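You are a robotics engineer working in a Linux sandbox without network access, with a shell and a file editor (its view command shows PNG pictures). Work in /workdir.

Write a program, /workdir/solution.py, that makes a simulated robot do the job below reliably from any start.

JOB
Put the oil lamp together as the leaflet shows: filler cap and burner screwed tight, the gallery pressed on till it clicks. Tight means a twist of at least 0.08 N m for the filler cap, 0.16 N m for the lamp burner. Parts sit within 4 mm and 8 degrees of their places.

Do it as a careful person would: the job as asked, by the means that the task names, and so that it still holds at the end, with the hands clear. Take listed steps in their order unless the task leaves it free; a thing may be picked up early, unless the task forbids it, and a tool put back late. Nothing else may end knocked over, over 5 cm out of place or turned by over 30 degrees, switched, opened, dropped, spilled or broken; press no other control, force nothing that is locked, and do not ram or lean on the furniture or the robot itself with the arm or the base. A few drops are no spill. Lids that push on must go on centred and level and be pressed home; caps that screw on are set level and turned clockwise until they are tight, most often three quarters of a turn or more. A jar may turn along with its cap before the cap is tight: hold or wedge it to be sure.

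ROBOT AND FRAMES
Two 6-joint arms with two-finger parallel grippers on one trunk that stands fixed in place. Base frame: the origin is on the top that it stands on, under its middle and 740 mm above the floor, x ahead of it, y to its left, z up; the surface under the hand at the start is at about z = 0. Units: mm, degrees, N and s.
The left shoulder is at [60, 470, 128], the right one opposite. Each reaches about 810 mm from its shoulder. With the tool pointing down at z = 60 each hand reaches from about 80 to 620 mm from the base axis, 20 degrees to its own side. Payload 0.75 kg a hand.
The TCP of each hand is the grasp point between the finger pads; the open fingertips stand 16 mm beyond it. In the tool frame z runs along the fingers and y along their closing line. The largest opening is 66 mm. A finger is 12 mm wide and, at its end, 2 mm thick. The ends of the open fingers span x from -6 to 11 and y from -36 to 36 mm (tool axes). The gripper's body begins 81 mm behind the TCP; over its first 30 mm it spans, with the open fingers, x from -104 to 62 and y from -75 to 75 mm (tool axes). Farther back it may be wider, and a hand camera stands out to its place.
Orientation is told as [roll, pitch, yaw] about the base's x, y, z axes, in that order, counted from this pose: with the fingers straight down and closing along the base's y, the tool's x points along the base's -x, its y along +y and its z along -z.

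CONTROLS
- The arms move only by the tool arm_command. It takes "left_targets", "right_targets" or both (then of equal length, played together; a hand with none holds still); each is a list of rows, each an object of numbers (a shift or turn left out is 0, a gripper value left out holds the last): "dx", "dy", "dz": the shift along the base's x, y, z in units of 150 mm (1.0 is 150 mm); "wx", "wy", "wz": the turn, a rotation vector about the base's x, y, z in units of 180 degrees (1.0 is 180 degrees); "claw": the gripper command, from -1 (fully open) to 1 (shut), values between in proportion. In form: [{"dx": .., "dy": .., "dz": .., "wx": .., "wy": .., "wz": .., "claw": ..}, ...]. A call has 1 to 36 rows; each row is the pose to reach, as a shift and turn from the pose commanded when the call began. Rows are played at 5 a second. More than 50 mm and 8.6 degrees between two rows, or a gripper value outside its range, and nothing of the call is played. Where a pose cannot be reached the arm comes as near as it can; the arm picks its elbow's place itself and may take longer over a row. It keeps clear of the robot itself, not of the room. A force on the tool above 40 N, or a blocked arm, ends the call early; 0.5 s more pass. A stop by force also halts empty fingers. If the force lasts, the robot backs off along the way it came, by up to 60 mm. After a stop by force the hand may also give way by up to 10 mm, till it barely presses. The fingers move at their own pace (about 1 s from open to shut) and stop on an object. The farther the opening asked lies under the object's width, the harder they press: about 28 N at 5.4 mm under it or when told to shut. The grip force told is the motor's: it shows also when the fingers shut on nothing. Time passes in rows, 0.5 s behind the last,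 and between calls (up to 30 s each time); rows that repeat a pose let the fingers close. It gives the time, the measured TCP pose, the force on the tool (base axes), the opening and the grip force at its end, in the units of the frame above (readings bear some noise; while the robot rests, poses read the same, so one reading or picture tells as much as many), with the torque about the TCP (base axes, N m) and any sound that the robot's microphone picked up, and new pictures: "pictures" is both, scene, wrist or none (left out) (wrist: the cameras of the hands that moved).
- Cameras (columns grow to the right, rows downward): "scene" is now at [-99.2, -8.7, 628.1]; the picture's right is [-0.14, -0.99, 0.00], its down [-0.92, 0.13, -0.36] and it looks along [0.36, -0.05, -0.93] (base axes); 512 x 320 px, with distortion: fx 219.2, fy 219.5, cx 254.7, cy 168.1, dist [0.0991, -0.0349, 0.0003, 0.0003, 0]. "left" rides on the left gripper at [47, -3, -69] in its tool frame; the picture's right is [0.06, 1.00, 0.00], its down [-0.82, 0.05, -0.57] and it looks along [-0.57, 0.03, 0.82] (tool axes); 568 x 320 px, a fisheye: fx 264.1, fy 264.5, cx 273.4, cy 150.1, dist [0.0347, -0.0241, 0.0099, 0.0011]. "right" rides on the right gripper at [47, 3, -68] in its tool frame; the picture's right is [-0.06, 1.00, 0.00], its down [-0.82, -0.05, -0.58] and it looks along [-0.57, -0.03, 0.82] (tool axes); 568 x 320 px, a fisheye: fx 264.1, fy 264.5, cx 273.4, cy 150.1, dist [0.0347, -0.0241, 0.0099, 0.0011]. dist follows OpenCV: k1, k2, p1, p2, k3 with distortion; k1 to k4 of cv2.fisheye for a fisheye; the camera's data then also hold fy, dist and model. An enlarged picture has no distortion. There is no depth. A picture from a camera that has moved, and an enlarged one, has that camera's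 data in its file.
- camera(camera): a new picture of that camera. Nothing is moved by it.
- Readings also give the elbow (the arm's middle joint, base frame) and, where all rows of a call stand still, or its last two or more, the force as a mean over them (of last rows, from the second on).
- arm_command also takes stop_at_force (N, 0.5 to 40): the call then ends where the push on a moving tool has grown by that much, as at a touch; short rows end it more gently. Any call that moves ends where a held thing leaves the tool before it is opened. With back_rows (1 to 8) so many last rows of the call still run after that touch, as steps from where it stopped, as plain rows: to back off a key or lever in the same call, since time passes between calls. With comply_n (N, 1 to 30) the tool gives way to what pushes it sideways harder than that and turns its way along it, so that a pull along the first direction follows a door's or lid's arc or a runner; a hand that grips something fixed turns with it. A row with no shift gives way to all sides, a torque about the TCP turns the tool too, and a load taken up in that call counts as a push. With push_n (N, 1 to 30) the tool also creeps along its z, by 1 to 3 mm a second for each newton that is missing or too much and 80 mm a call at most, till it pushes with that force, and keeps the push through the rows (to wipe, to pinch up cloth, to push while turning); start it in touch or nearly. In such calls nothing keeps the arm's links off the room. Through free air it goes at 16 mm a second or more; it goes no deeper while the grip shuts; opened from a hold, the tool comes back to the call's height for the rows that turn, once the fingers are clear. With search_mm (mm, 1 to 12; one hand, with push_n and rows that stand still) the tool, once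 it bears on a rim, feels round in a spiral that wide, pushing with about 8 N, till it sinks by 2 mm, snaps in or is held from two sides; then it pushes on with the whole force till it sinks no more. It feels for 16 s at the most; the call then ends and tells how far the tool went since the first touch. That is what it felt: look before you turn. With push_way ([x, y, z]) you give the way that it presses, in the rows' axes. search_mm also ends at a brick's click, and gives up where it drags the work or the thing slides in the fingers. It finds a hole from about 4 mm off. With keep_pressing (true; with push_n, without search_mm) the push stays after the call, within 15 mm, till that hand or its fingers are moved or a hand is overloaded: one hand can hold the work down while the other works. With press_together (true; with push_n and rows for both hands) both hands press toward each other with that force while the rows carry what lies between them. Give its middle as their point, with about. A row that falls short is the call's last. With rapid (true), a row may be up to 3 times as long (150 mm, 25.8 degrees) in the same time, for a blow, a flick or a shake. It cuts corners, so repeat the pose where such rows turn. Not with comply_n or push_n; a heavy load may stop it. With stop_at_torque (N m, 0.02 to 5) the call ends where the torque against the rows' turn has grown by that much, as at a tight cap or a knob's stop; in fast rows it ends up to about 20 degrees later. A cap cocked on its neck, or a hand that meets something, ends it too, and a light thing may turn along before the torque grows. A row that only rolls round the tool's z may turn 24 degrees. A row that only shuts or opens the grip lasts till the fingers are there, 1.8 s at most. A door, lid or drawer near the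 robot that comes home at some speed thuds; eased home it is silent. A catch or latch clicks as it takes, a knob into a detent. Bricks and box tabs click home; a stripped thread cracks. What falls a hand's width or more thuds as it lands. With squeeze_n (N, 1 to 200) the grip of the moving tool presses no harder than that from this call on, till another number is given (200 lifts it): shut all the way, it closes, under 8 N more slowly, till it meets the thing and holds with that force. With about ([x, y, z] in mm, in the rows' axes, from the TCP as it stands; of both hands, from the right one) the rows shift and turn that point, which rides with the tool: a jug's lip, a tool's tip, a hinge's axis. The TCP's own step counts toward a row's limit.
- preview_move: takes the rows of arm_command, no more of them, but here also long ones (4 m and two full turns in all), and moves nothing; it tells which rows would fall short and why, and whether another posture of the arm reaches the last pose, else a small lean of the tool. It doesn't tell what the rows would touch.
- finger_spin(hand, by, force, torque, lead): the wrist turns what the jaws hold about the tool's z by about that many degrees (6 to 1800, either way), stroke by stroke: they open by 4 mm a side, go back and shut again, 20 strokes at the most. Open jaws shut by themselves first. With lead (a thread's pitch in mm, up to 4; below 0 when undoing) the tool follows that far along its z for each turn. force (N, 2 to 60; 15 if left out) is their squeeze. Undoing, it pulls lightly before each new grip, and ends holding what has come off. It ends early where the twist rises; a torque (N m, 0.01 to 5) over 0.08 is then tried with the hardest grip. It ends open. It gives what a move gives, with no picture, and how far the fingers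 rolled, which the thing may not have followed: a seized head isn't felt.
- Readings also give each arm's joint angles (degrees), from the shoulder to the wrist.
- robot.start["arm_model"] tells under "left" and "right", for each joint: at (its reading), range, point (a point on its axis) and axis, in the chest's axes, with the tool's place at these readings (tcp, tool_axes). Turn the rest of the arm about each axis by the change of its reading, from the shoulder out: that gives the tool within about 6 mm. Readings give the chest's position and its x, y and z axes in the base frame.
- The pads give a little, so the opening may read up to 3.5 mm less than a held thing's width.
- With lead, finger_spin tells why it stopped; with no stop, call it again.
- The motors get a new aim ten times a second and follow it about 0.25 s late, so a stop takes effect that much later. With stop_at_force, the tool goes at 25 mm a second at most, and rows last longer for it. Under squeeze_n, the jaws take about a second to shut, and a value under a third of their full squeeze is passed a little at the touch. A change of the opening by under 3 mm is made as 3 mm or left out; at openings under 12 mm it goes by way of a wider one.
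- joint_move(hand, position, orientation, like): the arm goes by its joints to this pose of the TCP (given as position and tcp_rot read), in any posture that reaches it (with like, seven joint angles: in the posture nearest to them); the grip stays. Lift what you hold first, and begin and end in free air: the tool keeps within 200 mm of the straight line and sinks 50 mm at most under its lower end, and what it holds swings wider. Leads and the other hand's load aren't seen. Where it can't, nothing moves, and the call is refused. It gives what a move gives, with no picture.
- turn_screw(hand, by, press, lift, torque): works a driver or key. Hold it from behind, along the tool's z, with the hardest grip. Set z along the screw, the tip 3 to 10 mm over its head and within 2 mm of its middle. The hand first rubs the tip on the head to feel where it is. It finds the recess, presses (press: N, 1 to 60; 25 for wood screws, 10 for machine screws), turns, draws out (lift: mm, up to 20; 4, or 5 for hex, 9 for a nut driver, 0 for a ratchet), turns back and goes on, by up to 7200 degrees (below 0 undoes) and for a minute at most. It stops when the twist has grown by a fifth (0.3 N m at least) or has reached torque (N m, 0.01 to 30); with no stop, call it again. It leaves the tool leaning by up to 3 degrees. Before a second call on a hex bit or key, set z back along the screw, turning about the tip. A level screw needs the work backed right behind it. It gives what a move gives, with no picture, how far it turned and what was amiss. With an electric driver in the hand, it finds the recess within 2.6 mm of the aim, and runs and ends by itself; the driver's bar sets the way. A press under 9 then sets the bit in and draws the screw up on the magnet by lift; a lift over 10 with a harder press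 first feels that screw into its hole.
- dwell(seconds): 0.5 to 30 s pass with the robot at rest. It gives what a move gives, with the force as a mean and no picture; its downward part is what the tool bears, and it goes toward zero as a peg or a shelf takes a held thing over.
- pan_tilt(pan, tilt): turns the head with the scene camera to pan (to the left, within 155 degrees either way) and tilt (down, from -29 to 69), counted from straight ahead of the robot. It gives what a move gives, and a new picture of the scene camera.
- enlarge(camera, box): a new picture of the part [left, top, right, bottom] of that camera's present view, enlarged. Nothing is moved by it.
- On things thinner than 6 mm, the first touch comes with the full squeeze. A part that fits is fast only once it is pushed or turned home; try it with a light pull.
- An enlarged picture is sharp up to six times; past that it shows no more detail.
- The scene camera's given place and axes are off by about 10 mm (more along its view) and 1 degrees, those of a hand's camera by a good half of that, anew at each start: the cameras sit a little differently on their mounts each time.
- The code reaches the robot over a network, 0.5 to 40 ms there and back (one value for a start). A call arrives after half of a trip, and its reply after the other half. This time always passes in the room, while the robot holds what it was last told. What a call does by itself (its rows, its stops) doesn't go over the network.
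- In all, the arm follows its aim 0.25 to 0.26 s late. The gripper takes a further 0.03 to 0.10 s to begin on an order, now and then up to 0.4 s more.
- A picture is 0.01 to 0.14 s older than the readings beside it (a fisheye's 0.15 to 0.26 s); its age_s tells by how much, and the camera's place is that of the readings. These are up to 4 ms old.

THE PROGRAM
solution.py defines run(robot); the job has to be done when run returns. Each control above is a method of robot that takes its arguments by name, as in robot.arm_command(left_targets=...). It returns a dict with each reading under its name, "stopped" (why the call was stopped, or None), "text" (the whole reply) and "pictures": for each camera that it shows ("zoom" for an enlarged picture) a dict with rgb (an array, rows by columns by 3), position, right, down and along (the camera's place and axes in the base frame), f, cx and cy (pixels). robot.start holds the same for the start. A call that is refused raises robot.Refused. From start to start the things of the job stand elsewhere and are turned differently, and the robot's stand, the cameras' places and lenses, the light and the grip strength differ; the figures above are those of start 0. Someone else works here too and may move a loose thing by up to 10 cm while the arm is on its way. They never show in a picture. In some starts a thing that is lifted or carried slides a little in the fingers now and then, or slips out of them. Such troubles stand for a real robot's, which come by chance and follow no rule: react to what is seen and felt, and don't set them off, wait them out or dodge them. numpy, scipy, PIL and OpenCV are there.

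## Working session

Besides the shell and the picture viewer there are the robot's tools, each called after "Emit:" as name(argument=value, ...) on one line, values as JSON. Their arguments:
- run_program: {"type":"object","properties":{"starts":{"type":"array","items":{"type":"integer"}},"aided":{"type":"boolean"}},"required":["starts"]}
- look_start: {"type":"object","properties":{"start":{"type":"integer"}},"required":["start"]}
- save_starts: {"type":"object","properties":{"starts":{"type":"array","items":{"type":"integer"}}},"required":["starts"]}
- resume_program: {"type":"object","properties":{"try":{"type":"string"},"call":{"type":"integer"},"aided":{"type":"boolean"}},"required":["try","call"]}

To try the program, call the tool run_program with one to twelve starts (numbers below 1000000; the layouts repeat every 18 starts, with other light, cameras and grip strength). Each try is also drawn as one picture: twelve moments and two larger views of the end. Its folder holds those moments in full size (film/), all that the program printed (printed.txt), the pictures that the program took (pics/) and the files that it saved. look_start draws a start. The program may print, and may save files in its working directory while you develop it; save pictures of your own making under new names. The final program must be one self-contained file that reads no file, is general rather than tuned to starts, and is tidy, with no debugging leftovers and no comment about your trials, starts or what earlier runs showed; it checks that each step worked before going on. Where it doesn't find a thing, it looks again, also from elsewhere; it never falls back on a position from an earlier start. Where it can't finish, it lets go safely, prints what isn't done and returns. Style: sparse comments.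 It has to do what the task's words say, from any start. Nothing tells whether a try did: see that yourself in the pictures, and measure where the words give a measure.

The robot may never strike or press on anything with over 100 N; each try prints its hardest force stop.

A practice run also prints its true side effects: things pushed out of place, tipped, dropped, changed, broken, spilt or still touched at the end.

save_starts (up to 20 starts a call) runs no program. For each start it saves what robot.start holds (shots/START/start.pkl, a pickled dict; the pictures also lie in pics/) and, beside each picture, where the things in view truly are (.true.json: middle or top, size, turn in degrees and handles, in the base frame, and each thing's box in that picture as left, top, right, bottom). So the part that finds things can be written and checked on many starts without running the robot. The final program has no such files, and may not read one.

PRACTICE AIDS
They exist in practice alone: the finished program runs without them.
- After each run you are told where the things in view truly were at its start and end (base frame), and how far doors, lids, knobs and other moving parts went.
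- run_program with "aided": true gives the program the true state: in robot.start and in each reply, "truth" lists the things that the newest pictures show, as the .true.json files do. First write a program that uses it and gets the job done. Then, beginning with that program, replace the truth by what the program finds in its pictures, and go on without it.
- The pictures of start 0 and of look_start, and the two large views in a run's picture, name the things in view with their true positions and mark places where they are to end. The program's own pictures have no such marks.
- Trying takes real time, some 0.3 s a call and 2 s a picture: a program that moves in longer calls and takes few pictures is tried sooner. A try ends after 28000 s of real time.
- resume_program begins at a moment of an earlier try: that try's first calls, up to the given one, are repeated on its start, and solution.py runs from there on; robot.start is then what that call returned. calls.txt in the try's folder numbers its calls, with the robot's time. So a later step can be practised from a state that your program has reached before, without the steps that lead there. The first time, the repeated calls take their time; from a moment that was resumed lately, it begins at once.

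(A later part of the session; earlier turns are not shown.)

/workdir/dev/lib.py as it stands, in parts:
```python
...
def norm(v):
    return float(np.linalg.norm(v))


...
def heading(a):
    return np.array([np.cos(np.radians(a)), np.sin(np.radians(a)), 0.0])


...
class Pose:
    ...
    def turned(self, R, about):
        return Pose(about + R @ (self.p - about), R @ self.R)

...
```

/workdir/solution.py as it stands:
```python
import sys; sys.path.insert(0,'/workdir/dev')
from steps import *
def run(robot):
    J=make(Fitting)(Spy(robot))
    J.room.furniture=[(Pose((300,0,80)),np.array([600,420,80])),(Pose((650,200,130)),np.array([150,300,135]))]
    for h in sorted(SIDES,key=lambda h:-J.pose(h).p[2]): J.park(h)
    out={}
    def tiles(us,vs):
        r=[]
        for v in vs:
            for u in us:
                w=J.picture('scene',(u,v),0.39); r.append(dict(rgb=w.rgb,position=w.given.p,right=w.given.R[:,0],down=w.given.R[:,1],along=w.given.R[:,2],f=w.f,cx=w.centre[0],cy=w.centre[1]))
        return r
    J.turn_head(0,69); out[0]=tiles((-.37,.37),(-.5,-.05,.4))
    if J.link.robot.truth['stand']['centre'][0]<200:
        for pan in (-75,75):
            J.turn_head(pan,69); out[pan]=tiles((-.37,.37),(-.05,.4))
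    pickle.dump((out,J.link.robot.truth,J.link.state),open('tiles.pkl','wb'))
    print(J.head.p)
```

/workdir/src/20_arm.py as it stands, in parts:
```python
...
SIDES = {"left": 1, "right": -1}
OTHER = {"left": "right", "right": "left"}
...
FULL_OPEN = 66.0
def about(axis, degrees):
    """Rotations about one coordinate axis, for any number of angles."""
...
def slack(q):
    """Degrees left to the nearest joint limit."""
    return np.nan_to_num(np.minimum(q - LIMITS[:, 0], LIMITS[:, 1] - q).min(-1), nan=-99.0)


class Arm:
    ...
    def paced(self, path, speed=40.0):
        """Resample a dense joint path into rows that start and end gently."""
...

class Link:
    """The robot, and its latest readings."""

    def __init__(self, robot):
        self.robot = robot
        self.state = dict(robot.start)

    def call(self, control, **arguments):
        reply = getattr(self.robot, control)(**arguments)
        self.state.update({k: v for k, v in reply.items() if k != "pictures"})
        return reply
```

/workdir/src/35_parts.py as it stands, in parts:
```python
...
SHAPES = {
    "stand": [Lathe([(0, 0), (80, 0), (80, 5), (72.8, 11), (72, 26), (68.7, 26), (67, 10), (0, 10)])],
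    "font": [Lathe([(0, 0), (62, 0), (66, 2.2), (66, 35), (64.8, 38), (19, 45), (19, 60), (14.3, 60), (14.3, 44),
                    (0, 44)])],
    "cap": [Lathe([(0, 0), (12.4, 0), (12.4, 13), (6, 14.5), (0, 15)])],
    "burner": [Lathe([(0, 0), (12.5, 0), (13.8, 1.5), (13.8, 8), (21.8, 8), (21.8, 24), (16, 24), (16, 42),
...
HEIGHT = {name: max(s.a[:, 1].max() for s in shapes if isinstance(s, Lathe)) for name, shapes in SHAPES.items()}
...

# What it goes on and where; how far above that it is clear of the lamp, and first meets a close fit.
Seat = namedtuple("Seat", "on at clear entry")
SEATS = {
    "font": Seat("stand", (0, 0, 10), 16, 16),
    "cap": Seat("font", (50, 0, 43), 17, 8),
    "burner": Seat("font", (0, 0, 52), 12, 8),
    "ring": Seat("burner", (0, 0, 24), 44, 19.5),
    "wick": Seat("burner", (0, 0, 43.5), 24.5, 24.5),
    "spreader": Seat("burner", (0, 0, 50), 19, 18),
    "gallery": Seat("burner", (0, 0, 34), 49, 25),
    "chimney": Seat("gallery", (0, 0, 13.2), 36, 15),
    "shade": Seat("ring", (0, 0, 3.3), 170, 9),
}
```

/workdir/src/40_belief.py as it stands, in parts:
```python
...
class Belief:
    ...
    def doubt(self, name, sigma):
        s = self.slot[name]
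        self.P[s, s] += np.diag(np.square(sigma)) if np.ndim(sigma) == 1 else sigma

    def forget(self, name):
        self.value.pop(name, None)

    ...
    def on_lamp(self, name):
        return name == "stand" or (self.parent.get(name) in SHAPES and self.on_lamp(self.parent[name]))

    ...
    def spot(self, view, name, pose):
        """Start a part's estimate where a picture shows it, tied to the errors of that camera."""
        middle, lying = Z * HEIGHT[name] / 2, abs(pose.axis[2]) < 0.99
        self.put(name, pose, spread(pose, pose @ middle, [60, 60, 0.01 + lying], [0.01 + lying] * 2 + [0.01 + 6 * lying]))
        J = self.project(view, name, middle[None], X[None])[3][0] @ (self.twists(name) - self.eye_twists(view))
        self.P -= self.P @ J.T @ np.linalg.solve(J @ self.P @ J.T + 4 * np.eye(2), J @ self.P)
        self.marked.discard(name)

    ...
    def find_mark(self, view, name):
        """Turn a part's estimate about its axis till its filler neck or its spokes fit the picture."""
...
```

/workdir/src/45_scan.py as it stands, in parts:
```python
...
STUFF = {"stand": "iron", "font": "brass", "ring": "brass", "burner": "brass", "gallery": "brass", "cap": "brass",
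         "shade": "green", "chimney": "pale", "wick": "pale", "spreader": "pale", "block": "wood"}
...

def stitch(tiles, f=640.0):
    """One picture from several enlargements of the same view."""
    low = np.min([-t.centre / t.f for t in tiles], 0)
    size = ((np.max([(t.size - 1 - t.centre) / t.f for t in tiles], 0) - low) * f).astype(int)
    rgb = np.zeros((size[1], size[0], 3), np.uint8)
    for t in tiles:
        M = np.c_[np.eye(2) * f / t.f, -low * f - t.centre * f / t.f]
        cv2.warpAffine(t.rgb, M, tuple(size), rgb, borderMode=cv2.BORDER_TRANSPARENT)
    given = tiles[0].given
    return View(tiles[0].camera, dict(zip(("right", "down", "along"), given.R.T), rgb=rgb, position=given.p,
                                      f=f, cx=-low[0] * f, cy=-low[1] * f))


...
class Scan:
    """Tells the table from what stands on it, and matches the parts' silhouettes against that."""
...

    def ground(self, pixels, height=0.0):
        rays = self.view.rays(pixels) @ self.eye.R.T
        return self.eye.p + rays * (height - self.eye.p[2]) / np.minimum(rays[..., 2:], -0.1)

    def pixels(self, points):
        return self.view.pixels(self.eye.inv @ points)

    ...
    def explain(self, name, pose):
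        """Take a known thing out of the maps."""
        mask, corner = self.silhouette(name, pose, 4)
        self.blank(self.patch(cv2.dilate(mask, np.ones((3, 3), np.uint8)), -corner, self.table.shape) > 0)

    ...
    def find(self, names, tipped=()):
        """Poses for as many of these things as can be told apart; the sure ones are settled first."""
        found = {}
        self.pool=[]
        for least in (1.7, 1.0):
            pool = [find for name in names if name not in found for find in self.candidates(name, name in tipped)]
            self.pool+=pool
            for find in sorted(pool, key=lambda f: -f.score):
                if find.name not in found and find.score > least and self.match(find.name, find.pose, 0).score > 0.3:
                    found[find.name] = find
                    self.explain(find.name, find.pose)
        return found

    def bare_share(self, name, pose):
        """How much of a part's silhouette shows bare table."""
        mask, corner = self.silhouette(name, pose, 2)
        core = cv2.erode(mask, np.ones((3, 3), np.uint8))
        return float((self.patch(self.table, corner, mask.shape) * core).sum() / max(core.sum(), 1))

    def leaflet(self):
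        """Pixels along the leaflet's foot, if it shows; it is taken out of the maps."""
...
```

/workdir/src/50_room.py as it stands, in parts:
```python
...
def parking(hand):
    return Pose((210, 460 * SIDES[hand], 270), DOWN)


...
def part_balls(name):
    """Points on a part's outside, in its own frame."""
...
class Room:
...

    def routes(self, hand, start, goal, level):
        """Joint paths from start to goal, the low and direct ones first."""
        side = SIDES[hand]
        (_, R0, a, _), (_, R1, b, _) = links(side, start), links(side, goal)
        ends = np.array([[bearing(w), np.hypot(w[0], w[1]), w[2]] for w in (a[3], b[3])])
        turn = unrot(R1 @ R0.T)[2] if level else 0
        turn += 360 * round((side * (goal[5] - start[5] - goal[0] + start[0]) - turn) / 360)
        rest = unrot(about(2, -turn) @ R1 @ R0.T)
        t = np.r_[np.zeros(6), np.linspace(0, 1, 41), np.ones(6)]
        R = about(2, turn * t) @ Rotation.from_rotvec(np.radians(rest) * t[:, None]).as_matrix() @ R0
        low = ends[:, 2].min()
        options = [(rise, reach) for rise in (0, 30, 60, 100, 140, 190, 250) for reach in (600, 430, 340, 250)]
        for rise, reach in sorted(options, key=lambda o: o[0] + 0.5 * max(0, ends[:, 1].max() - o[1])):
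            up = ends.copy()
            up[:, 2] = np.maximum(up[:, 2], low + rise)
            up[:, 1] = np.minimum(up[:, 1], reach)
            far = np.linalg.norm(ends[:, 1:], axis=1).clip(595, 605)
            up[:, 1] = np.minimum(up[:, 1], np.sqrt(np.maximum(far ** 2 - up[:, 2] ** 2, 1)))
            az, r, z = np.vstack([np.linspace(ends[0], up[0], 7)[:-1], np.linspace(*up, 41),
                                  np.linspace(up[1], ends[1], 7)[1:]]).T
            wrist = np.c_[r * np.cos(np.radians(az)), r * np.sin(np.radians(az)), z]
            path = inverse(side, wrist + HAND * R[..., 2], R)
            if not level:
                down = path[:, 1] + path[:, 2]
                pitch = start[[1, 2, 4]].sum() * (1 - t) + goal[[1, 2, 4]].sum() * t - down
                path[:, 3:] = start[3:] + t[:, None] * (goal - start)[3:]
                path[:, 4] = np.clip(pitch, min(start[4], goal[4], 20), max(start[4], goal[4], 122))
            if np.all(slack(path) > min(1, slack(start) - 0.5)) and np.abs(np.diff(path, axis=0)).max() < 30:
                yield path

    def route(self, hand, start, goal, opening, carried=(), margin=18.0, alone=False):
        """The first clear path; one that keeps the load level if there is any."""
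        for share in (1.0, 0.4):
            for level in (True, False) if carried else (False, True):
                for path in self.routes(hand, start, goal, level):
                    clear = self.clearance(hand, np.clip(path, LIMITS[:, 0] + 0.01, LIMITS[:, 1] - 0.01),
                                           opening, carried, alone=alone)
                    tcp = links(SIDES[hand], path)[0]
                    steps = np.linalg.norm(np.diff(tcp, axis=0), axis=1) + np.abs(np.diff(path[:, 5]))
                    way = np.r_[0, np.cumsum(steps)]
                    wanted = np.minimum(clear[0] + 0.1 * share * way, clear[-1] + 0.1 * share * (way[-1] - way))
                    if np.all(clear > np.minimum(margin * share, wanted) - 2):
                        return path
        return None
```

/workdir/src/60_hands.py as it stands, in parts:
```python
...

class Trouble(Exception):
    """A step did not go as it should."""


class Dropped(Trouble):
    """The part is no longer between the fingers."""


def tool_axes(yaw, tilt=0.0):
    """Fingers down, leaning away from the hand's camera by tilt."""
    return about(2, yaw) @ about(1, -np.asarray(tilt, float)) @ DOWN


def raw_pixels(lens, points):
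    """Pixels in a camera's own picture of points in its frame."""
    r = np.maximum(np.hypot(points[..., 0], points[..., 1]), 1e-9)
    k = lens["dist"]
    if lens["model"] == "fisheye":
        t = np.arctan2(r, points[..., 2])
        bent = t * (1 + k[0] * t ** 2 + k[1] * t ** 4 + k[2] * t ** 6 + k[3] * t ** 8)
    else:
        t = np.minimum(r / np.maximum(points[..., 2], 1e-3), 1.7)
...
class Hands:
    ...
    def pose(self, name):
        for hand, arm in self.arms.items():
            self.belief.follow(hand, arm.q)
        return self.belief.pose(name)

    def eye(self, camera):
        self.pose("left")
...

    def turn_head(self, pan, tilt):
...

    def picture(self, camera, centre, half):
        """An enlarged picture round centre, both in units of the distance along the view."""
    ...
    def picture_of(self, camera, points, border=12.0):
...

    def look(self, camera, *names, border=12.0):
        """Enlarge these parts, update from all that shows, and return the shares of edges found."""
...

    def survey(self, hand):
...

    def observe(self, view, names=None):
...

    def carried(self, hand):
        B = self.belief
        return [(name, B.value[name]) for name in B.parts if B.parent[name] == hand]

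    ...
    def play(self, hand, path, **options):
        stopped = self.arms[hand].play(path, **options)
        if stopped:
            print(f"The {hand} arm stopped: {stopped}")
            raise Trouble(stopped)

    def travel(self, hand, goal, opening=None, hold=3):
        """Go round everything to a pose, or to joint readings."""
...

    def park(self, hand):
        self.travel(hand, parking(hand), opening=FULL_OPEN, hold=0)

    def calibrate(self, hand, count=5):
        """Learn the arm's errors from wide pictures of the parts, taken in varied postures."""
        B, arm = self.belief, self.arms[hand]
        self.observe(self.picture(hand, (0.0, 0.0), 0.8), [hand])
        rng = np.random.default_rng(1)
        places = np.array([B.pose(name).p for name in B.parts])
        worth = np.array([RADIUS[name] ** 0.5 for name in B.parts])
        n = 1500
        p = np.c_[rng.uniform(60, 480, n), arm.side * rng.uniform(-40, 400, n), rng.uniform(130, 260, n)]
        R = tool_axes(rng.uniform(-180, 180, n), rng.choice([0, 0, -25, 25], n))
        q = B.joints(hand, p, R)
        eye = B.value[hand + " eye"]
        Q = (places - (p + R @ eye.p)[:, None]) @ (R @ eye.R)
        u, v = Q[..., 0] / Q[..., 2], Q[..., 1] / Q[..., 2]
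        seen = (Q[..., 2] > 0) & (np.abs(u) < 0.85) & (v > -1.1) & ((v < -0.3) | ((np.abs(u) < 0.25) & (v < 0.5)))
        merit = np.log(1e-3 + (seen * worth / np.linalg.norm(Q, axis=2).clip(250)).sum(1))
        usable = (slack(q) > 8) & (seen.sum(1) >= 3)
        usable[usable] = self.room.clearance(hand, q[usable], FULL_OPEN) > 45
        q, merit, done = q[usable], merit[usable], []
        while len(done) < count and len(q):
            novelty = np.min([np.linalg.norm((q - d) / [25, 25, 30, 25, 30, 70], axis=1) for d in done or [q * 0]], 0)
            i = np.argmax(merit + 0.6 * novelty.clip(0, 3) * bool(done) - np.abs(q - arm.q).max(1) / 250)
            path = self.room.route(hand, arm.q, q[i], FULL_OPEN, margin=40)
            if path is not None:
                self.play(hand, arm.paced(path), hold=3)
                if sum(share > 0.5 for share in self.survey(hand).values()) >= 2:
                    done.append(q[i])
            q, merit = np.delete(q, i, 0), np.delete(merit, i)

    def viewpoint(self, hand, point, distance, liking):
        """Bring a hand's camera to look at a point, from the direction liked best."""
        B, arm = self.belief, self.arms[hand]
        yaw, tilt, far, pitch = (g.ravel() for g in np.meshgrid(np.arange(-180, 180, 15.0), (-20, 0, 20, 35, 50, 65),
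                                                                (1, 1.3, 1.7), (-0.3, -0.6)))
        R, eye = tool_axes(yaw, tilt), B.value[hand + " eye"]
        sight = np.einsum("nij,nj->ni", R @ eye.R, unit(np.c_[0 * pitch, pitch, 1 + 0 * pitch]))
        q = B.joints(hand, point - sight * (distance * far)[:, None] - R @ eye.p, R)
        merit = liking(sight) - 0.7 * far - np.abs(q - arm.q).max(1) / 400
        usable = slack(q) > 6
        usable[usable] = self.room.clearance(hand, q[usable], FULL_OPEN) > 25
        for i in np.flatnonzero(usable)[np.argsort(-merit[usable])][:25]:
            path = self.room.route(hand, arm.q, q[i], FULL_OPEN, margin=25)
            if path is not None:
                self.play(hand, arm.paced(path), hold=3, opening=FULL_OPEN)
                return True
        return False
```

View /workdir/start0/pics/000_scene.png

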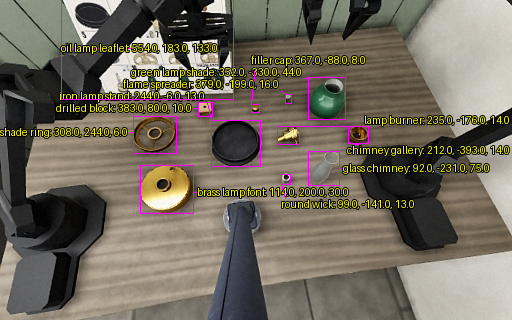

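```bash
cd /workdir && ls; ls runs | tail -30; ls runs/035_start0; cat runs/035_start0/printed.txt | head -40; cat dev/det2.py
```

```text
build.py
dev
pics
runs
shots
solution.py
src
start0
tab.py
024_start0
025_start0
026_start0
027_start0
028_start0
029_start0
030_start0
031_start0
032_start0
033_start0
034_start0
035_start0
036_start18
036_start19
036_start20
036_start21
036_start22
036_start23
036_start24
036_start25
036_start26
037_start27
037_start28
037_start29
037_start30
037_start31
037_start32
037_start33
037_start34
037_start35
calls.log
calls.txt
ck_chimney.pkl
ck_chimney_over.pkl
ck_shade.pkl
ck_shade_over.pkl
film
film.png
moves.pkl
ov
pics
printed.txt
solution.py
['stopped', 'text', 'time', 'left_position', 'left_tcp_rot', 'left_wrist_force', 'left_torque', 'left_opening', 'left_finger_force', 'left_joint angles', 'left_elbow', 'right_position', 'right_tcp_rot', 'right_wrist_force', 'right_torque', 'right_opening', 'right_finger_force', 'right_joint angles', 'right_elbow', 'chest position', 'chest axes', 'head pan, tilt', 'taken', 'truth', 'pictures', 'arm_model']
[ 325.7 -389.5    0. ]
chimney right tilt 30 open 34.2
[687] chimney lined True gap [ 1.7 27.6  0.8] truth [243.0, -5.0, 212.0] 1 [136.0, 288.0] seat [243.7  -4.3 109.3]
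CHECKPOINT chimney_over call 687 time 818.1
[712]  [243.8  -4.  236.4] tilt 31.3 F [ 1.1  3.8 10.9] T [-0.21, -0.17, -0.06] o 34.2 27.8
[714] chimney down gap [1.8 0.8 1.1] truth [244.0, -4.0, 184.0] 1 [109.0, 260.0] seat [243.7  -4.3 109.3]
[718] chimney free 73s gap [0.3 0.2 0.1] truth [243.0, -4.0, 184.0] 0 [109.0, 259.0] seat [243.7  -4.5 109.3]
CHECKPOINT chimney call 718 time 841.7
shade right tilt 60 open 59.4
[744] shade lined True gap [ 2.9 20.   0.5] truth [245.0, -7.0, 153.0] 0 [109.0, 197.0] seat [242.9  -4.7  88.9]
CHECKPOINT shade_over call 744 time 886.6
[759]  [238.8  -6.  174.5] tilt 60.4 F [-1.9  1.7  7.9] T [-0.3, 0.02, -0.22] o 59.4 28.0
[761] shade down gap [ 2.  -0.3  0.8] truth [244.0, -4.0, 133.0] 0 [89.0, 177.0] seat [242.9  -4.7  88.9]
[765] shade free 76s gap [ 0.2 -0.   0.2] truth [244.0, -4.0, 133.0] 0 [89.0, 177.0] seat [242.7  -4.7  88.9]
CHECKPOINT shade call 765 time 902.9
   truth chimney [243.0, -4.0, 184.0] yaw -4.0 tilt 0 [109.0, 259.0] est [242.6  -4.5 185.3] tilt 0.1
   truth shade [244.0, -4.0, 133.0] yaw -162.0 tilt 0 [89.0, 177.0] est [242.9  -4.4 132.9] tilt 0.2
   truth gallery [244.0, -4.0, 110.0] yaw -141.0 tilt 0 [96.0, 124.0] est [243.   -4.6 110.1] tilt 0.1
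   truth ring [244.0, -4.0, 92.0] yaw -177.0 tilt 0 [86.0, 98.0] est [242.7  -4.7  91.8] tilt 0.0
import sys,glob; sys.path.insert(0,'/workdir/dev')
from harness import *
def get(i,pan=0):
    out,T,st=pickle.load(open(glob.glob(f'/workdir/runs/03[67]_start{i}/tiles.pkl')[0],'rb'))
    return stitch([View('scene',d) for d in out[pan]]),T,st
if __name__=='__main__':
  for i in map(int,sys.argv[1:]):
    v,T,st=get(i); t=time.time(); S=Scan(v,v.given); F=S.find(STUFF,['burner']); line=f'{i} {time.time()-t:.0f}s '
    for n in STUFF:
        c=np.array(T[n]['centre'])
        mid=lambda f:f.pose@(Z*HEIGHT.get(f.name,20)/2)
        wrong=max([f.score for f in S.pool if (f.name==n)!=(norm(mid(f)-c)<48) and (f.name==n or norm(mid(f)-c)<48)],default=0)
        line+=f'{n[:3]} '+(f'{F[n].score*100:.0f}/{wrong*100:.0f}'+(' WRONG' if norm(mid(F[n])-c)>48 else '') if n in F else 'MISSING')+' '
    print(line,flush=True)
```

```bash
cd /workdir && cat runs/034_start0/solution.py; tail -22 runs/034_start0/calls.log | cut -c1-260; grep -h -o "\[['\"].*\]$" runs/0[23]*/calls.log | sed 's/[0-9.]\+/N/g' | sort | uniq -c | sort -rn | head -20 | cut -c1-300
```

```text
import sys; sys.path.insert(0,'/workdir/dev')
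from steps import *
def run(robot):
    J=make(Fitting).resume(robot,'033_start0/ck_gallery_down.pkl'); B=J.belief
    n='gallery'; h=B.parent[n]; a=J.arms[h]
    J.release(h,n); 
    tool=J.pose(h); yaw=bearing(-(J.pose(n).inv@tool).R[:,0])
    J.glide(h,tool.shifted(Z*35),8)
    R=tool_axes(yaw); grip=Pose(Z*13.2-R@[3.5,0,14.5],R)
    J.approach(h,J.pose(n)@grip,-Z,22,opening=27)
    J.look_at_joint(h,n); J.look_at_joint(OTHER[h],n); rep(J,n,'before')
    goal=J.pose(n)@grip
    print('short',J.creep(h,goal.shifted(-Z*3),-Z,(3.5,0,14.5)), (J.pose(n).inv@J.pose(h))@[3.5,0,14.5]); J.say(h); J.checkpoint('gallery_touch')
    for i in range(14):
        a.send([np.r_[-Z*3,0,0,0]]); J.say(h)
        if i%3==2: rep(J,n)
        if 'click' in J.link.state['text'] or a.reading('wrist_force')[2]>36: break
    print(J.link.state['text'])
    J.look_at_joint(OTHER[h],n); rep(J,n,'pressed')
    a.settle(); J.back_off(h); J.look_at_joint(h,n); rep(J,n,'free'); J.checkpoint(n)
641 arm_command {'right_targets': 1} 768.5 [252.4, -13.9, 126.5] [-2.3, 0.7, -31.8] F [2.6, 6.8, 15.2] T [-0.23, 0.02, -0.03] o 27.3 0.1 []
642 arm_command {'right_targets': 1} 769.2 [252.4, -13.9, 126.5] [-2.1, 0.8, -31.8] F [2.9, 6.3, 16.0] T [-0.24, 0.02, 0.01] o 27.3 0.1 []
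643 arm_command {'right_targets': 1} 769.9 [252.4, -13.9, 126.4] [-1.8, 0.8, -31.9] F [1.6, 3.3, 17.4] T [-0.31, 0.06, 0.04] o 27.3 0.1 []
644 arm_command {'right_targets': 1} 770.6 [252.4, -13.8, 126.3] [-1.5, 0.9, -31.9] F [0.4, 2.7, 20.1] T [-0.32, 0.12, 0.01] o 27.3 0.1 []
645 arm_command {'right_targets': 1} 771.4 [252.0, -14.5, 125.5] [-1.3, 0.9, -31.8] F [1.0, 2.9, 21.1] T [-0.41, 0.19, 0.01] o 27.3 0.1 ['heard: snap']
646 camera {'camera': 'scene'} 
647 arm_command {'right_targets': 1} 772.1 [252.2, -13.1, 125.4] [-0.9, 1.1, -31.8] F [1.6, 4.1, 23.6] T [-0.42, 0.3, 0.02] o 26.7 0.1 []
648 arm_command {'right_targets': 1} 772.9 [252.3, -13.0, 125.4] [-0.7, 1.2, -31.8] F [1.1, 1.5, 27.0] T [-0.47, 0.33, 0.02] o 27.0 0.2 []
649 arm_command {'right_targets': 1} 773.6 [252.3, -13.0, 125.4] [-0.3, 1.2, -31.8] F [0.9, 2.2, 29.0] T [-0.5, 0.39, 0.04] o 27.0 0.1 []
650 camera {'camera': 'scene'} 
651 arm_command {'right_targets': 1} 774.4 [252.4, -12.9, 125.4] [-0.1, 1.3, -31.8] F [0.2, 1.1, 31.3] T [-0.58, 0.37, 0.03] o 27.3 0.0 []
652 arm_command {'right_targets': 1} 775.1 [252.4, -12.9, 125.4] [0.1, 1.3, -31.8] F [0.8, 0.9, 35.5] T [-0.61, 0.42, 0.04] o 27.3 0.1 []
653 arm_command {'right_targets': 1} 775.8 [252.4, -12.8, 125.4] [0.4, 1.3, -31.7] F [0.6, 0.1, 38.5] T [-0.65, 0.54, 0.07] o 27.6 0.7 []
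654 camera {'camera': 'scene'} 
655 enlarge {'camera': 'left'} 
   ov96 left f1058 fon36 bur75 rin56 wic32 gal51
656 camera {'camera': 'scene'} 
657 arm_command {'right_targets': 1} 777.4 [252.3, -13.1, 125.6] [0.3, 1.3, -31.6] F [2.2, 3.1, 2.0] T [-0.07, 0.14, 0.0] o 27.6 0.7 []
658 arm_command {'right_targets': 11} 780.1 [251.0, -16.5, 180.1] [0.1, 1.2, -31.5] F [1.0, 4.3, -2.9] T [0.16, -0.1, 0.03] o 27.6 0.1 []
659 enlarge {'camera': 'right'} 
   ov97 right f929 fon88 bur71 rin95 wic97 spr98 gal66
660 camera {'camera': 'scene'} 
      5 ['stopped in row N (right hand): the torque grew by the amount asked; the commanded pose is now the measured one']
      3 ['stopped in row N (right hand): the held thing left the tool; the commanded pose is now the measured one']
      1 ['heard: snap']
```

```bash
cd /workdir && python3 - <<'EOF'
import re
def sub(path,a,b,n=1):
    s=open(path).read(); assert s.count(a)>=1,(path,a); open(path,'w').write(s.replace(a,b,n))
# link: refusals, sounds
sub('src/20_arm.py','''class Link:
    """The robot, and its latest readings."""

    def __init__(self, robot):
        self.robot = robot
        self.state = dict(robot.start)

    def call(self, control, **arguments):
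        reply = getattr(self.robot, control)(**arguments)
        self.state.update({k: v for k, v in reply.items() if k != "pictures"})
        return reply
''','''class Trouble(Exception):
    """A step did not go as it should."""


class Link:
    """The robot, its latest readings and what it has heard."""

    def __init__(self, robot):
        self.robot = robot
        self.state = dict(robot.start)
        self.heard = ""

    def call(self, control, **arguments):
        try:
            reply = getattr(self.robot, control)(**arguments)
        except self.robot.Refused as refusal:
            raise Trouble(f"{control} was refused: {refusal}") from None
        self.state.update({k: v for k, v in reply.items() if k != "pictures"})
        self.heard += "".join(line for line in reply["text"].splitlines() if line.startswith("heard"))
        return reply
''')
sub('src/60_hands.py','''class Trouble(Exception):
    """A step did not go as it should."""


class Dropped(Trouble):
    """The part is no longer between the fingers."""


''','')
sub('src/45_scan.py','''        self.pool=[]
''','')
sub('src/45_scan.py','''            self.pool+=pool
''','')
sub('src/45_scan.py','''    def ground(self, pixels, height=0.0):
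        rays = self.view.rays(pixels) @ self.eye.R.T
        return self.eye.p + rays * (height - self.eye.p[2]) / np.minimum(rays[..., 2:], -0.1)
''','''    def ground(self, pixels, height=0.0):
        return on_level(self.eye, self.view.rays(pixels), height)
''')
sub('src/45_scan.py','''def stitch(tiles''','''def on_level(eye, rays, height):
    """Where a camera's rays come down to this height."""
    rays = rays @ eye.R.T
    return eye.p + rays * (height - eye.p[2]) / np.minimum(rays[..., 2:], -0.1)


def stitch(tiles''')
sub('src/35_parts.py','''# What it goes on and where; how far above that it is clear of the lamp, and first meets a close fit.
Seat = namedtuple("Seat", "on at clear entry")
SEATS = {
    "font": Seat("stand", (0, 0, 10), 16, 16),
    "cap": Seat("font", (50, 0, 43), 17, 8),
    "burner": Seat("font", (0, 0, 52), 12, 8),
    "ring": Seat("burner", (0, 0, 24), 44, 19.5),
    "wick": Seat("burner", (0, 0, 43.5), 24.5, 24.5),
    "spreader": Seat("burner", (0, 0, 50), 19, 18),
    "gallery": Seat("burner", (0, 0, 34), 49, 25),
    "chimney": Seat("gallery", (0, 0, 13.2), 36, 15),
    "shade": Seat("ring", (0, 0, 3.3), 170, 9),
}''','''# In the leaflet's order: what it goes on and where; how far above that it is clear of the lamp,
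# first meets a close fit, and rests at most before it is screwed or pressed home.
Seat = namedtuple("Seat", "on at clear entry rest")
SEATS = {
    "font": Seat("stand", (0, 0, 10), 16, 16, 3),
    "cap": Seat("font", (50, 0, 43), 17, 8, 7.2),
    "burner": Seat("font", (0, 0, 52), 12, 8, 6.6),
    "ring": Seat("burner", (0, 0, 24), 44, 19.5, 2.5),
    "wick": Seat("burner", (0, 0, 43.5), 24.5, 24.5, 2.5),
    "spreader": Seat("burner", (0, 0, 50), 19, 18, 2.5),
    "gallery": Seat("burner", (0, 0, 34), 49, 25, 4.5),
    "chimney": Seat("gallery", (0, 0, 13.2), 36, 15, 3),
    "shade": Seat("ring", (0, 0, 3.3), 170, 9, 3),
}''')
# high routes for the empty hand
sub('src/50_room.py','''    def routes(self, hand, start, goal, level):
        """Joint paths from start to goal, the low and direct ones first."""''','''    def routes(self, hand, start, goal, level, high):
        """Joint paths from start to goal, the direct ones first; if high, first those over anything on the table."""''')
sub('src/50_room.py','''        for rise, reach in sorted(options, key=lambda o: o[0] + 0.5 * max(0, ends[:, 1].max() - o[1])):
''','''        liked = 270 - low if high and norm((b[3] - a[3])[:2]) > 80 else 0
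        for rise, reach in sorted(options, key=lambda o: abs(o[0] - liked) + 0.5 * max(0, ends[:, 1].max() - o[1])):
''')
sub('src/50_room.py','self.routes(hand, start, goal, level):','self.routes(hand, start, goal, level, not carried):')
sub('src/60_hands.py','''        stopped = self.arms[hand].play(path, **options)
        if stopped:
            print(f"The {hand} arm stopped: {stopped}")
            raise Trouble(stopped)
''','''        stopped = self.arms[hand].play(path, **options)
        if stopped:
            raise Trouble(stopped)
''')
sub('src/60_hands.py','''    def carried(self, hand):''','''    def observe_anew(self, view, names, name, doubt):
        """Update from a picture; a part may have shifted by the wider doubt, if that fits clearly better."""
        B = self.belief
        before = dict(B.value), B.P.copy()
        shares = self.observe(view, names)
        if shares.get(name, 1) < 0.85:
            after, (B.value, B.P) = (B.value, B.P), before
            B.doubt(name, doubt)
            wider = self.observe(view, names)
            if wider.get(name, 0) > max(0.5, shares[name] + 0.1):
                return wider
            B.value, B.P = after
        return shares

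    def carried(self, hand):''')
sub('src/60_hands.py','''    def park(self, hand):
        self.travel(hand, parking(hand), opening=FULL_OPEN, hold=0)
''','''    def park(self, hand):
        if norm(self.pose(hand).p - parking(hand).p) > 40:
            self.travel(hand, parking(hand), opening=FULL_OPEN, hold=0)

    def park_both(self):
        first, second = sorted(SIDES, key=lambda hand: -self.pose(hand).p[2])
        try:
            self.park(first)
        except Trouble:
            self.park(second)
            self.park(first)
        self.park(second)
''')
sub('src/60_hands.py','''        q, merit, done = q[usable], merit[usable], []
        while len(done) < count and len(q):
            novelty = np.min([np.linalg.norm((q - d) / [25, 25, 30, 25, 30, 70], axis=1) for d in done or [q * 0]], 0)
            i = np.argmax(merit + 0.6 * novelty.clip(0, 3) * bool(done) - np.abs(q - arm.q).max(1) / 250)
            path = self.room.route(hand, arm.q, q[i], FULL_OPEN, margin=40)
            if path is not None:
                self.play(hand, arm.paced(path), hold=3)
                if sum(share > 0.5 for share in self.survey(hand).values()) >= 2:
                    done.append(q[i])
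            q, merit = np.delete(q, i, 0), np.delete(merit, i)
''','''        q, merit, low, done = q[usable], merit[usable], p[usable, 2] < 200, []
        for _ in range(min(len(q), 3 * count)):
            novelty = np.min([np.linalg.norm((q - d) / [25, 25, 30, 25, 30, 70], axis=1) for d in done or [q * 0]], 0)
            wary = len(done) < 2 or len(B.parts) < len(SHAPES)
            i = np.argmax(merit + 0.6 * novelty.clip(0, 3) * bool(done) - np.abs(q - arm.q).max(1) / 250 - 50 * low * wary)
            merit[i] = -np.inf
            path = self.room.route(hand, arm.q, q[i], FULL_OPEN, margin=40)
            if path is not None:
                self.play(hand, arm.paced(path), hold=3)
                if sum(share > 0.5 for share in self.survey(hand).values()) >= 2:
                    done.append(q[i])
            if len(done) == count:
                return
        if len(done) < 3:
            raise Trouble(f"the {hand} hand's camera does not make out the parts")
''')
sub('src/60_hands.py','''        usable = slack(q) > 6
''','''        usable = (slack(q) > 6) & (merit > -9)
''')
EOF
cat > src/65_find.py <<'EOF'


# ---------------------------------------------------------------- knowing the table

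UNSEEN = [(Pose((300, 0, 80)), np.array([600, 420, 80])), (Pose((650, 200, 130)), np.array([150, 300, 135]))]
LEAFLET_LEAN, LEAFLET_HEIGHT, WALL_BEHIND = 27.0, 297.0, 198.0
HAUNTS = [(400, 230), (430, -20), (150, 230), (-90, 170), (150, 0), (330, 430)]


class Finding(Hands):
    def __init__(self, robot):
        super().__init__(robot)
        self.landmarks = {}

    @property
    def missing(self):
        return [name for name in self.wanted if name not in self.belief.value]

    def landmark(self, name, height):
        given, rays = self.landmarks[name]
        return on_level(self.belief.eye("scene", given), rays, height)

    def furnish(self):
        """Place block, leaflet and wall from where the head saw them."""
        self.room.furniture = []
        if "block" in self.landmarks:
            self.room.furniture.append((Pose(self.landmark("block", 10)), np.array([24, 24, 11])))
        if "leaflet" in self.landmarks:
            foot = self.landmark("leaflet", 0)
            slope, x = np.polyfit(foot[:, 1], foot[:, 0], 1)
            left, right = foot[:, 1].max(), foot[:, 1].min()
            frame = Pose((x + slope * (left + right) / 2, (left + right) / 2, 0), about(2, -np.degrees(slope)))
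            half = np.array([60, (left - right) / 2 + 8, LEAFLET_HEIGHT / 2])
            self.room.furniture.append((frame @ Pose(R=about(1, LEAFLET_LEAN)) @ Pose(half * [0.95, 0, 1]), half))
            self.room.furniture.append((Pose(frame.p + X * (WALL_BEHIND + 100)), np.array([100, 2000, 2000])))

    def overview(self, pan):
        self.turn_head(pan, 69)
        view = stitch([self.picture("scene", (u, v), 0.39) for u in (-0.37, 0.37) for v in (-0.5, -0.05, 0.4)])
        if pan:
            self.turn_head(0, 69)
        return view

    def identify(self, view, tipped):
        """Find the missing parts in a picture; the large ones first, as they set the camera right."""
        B = self.belief
        self.pose("left")
        scan = Scan(view, B.eye(view.camera, view.given))
        foot = scan.leaflet()
        if foot is not None and view.camera == "scene":
            self.landmarks.setdefault("leaflet", (view.given, view.rays(foot)))
        for name in B.parts:
            if (scan.eye.inv @ B.pose(name).p)[2] > HEIGHT[name]:
                scan.explain(name, B.pose(name))
        large = [name for name in self.missing if name in ("stand", "shade")]
        for names in (large, [name for name in self.missing if name not in large] + ["block"]):
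            found = scan.find(names, tipped)
            block = found.pop("block", None)
            if block and block.score > 1.3 and view.camera == "scene":
                self.landmarks["block"] = view.given, view.rays(scan.pixels(block.pose @ (Z * 10)))
            for name, find in found.items():
                B.spot(view, name, find.pose)
            shares = self.observe(view) if found else {}
            for name in found:
                if shares.get(name, 0) < 0.55:
                    B.forget(name)
            scan.eye = B.eye(view.camera, view.given)
        self.furnish()

    def look_round(self, near):
        """Pictures to search, each from farther afield."""
        if near is not None:
            yield self.picture_of("scene", [near + 150 * heading(a) + z * Z for a in (0, 90, 180, 270) for z in (0, 80)])
        self.park_both()
        yield self.overview(0)
        for x, y in HAUNTS:
            for hand, side in SIDES.items():
                self.park(OTHER[hand])
                if self.viewpoint(hand, np.array([x, side * y, 0]), 350, lambda s: np.where(s[:, 2] < -0.75, 0, -99)):
                    yield self.picture(hand, (0.0, -0.35), 0.8)
        self.park_both()
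        yield from map(self.overview, (60, -60))

    def locate(self, near=None):
        for view in self.look_round(near) if self.missing else ():
            self.identify(view, self.missing)
            if not self.missing:
                break
        if self.missing:
            raise Trouble(f"cannot find the {' or the '.join(self.missing)}")

    def follow_lamp(self):
        """Find the half-built lamp again after it has been moved."""
        B = self.belief
        B.doubt("stand", [45, 45, 0, 0, 0, 0])
        view = self.picture_of("scene", [self.pose("stand").p], 190)
        if max(self.observe(view, [name for name in B.parts if B.on_lamp(name)]).values(), default=0) < 0.5:
            raise Trouble("cannot see the lamp")

    def refresh(self):
        """Check from the head that the loose things are still in place, and find those that are not."""
        B = self.belief
        poses = {name: self.pose(name) for name in B.parts if B.parent[name] is None}
        view = self.picture_of("scene", [pose @ (Z * z) for pose in poses.values() for z in (0, 60)], 90)
        scan = Scan(view, self.eye("scene"))
        moved = [name for name, pose in poses.items()
                 if scan.bare_share(name, pose) > (0.6 if STUFF[name] == "pale" else 0.25)
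                 and (name != "chimney" or self.look("scene", name).get(name, 1) < 0.5)]
        for name in moved:
            if name == "stand" and B.on_lamp("font"):
                self.follow_lamp()
            else:
                B.forget(name)
                self.locate(poses[name].p)
        return bool(moved)

    def mark(self, name):
        """Learn how the font's filler or the ring's spokes are turned."""
        B = self.belief
        for camera in ("scene", *SIDES):
            if name in B.marked:
                return
            if camera in SIDES:
                self.park(OTHER[camera])
                if not self.viewpoint(camera, self.pose(name) @ (Z * HEIGHT[name]), 220, lambda s: -s[:, 2]):
                    continue
            view = self.picture_of(camera, self.pose(name) @ part_balls(name)[:, :3], 20)
            if self.observe(view).get(name, 0) > 0.5:
                B.find_mark(view, name)
        if name not in B.marked:
            raise Trouble(f"cannot see how the {name} is turned")
EOF
```

```text
(no output)
```

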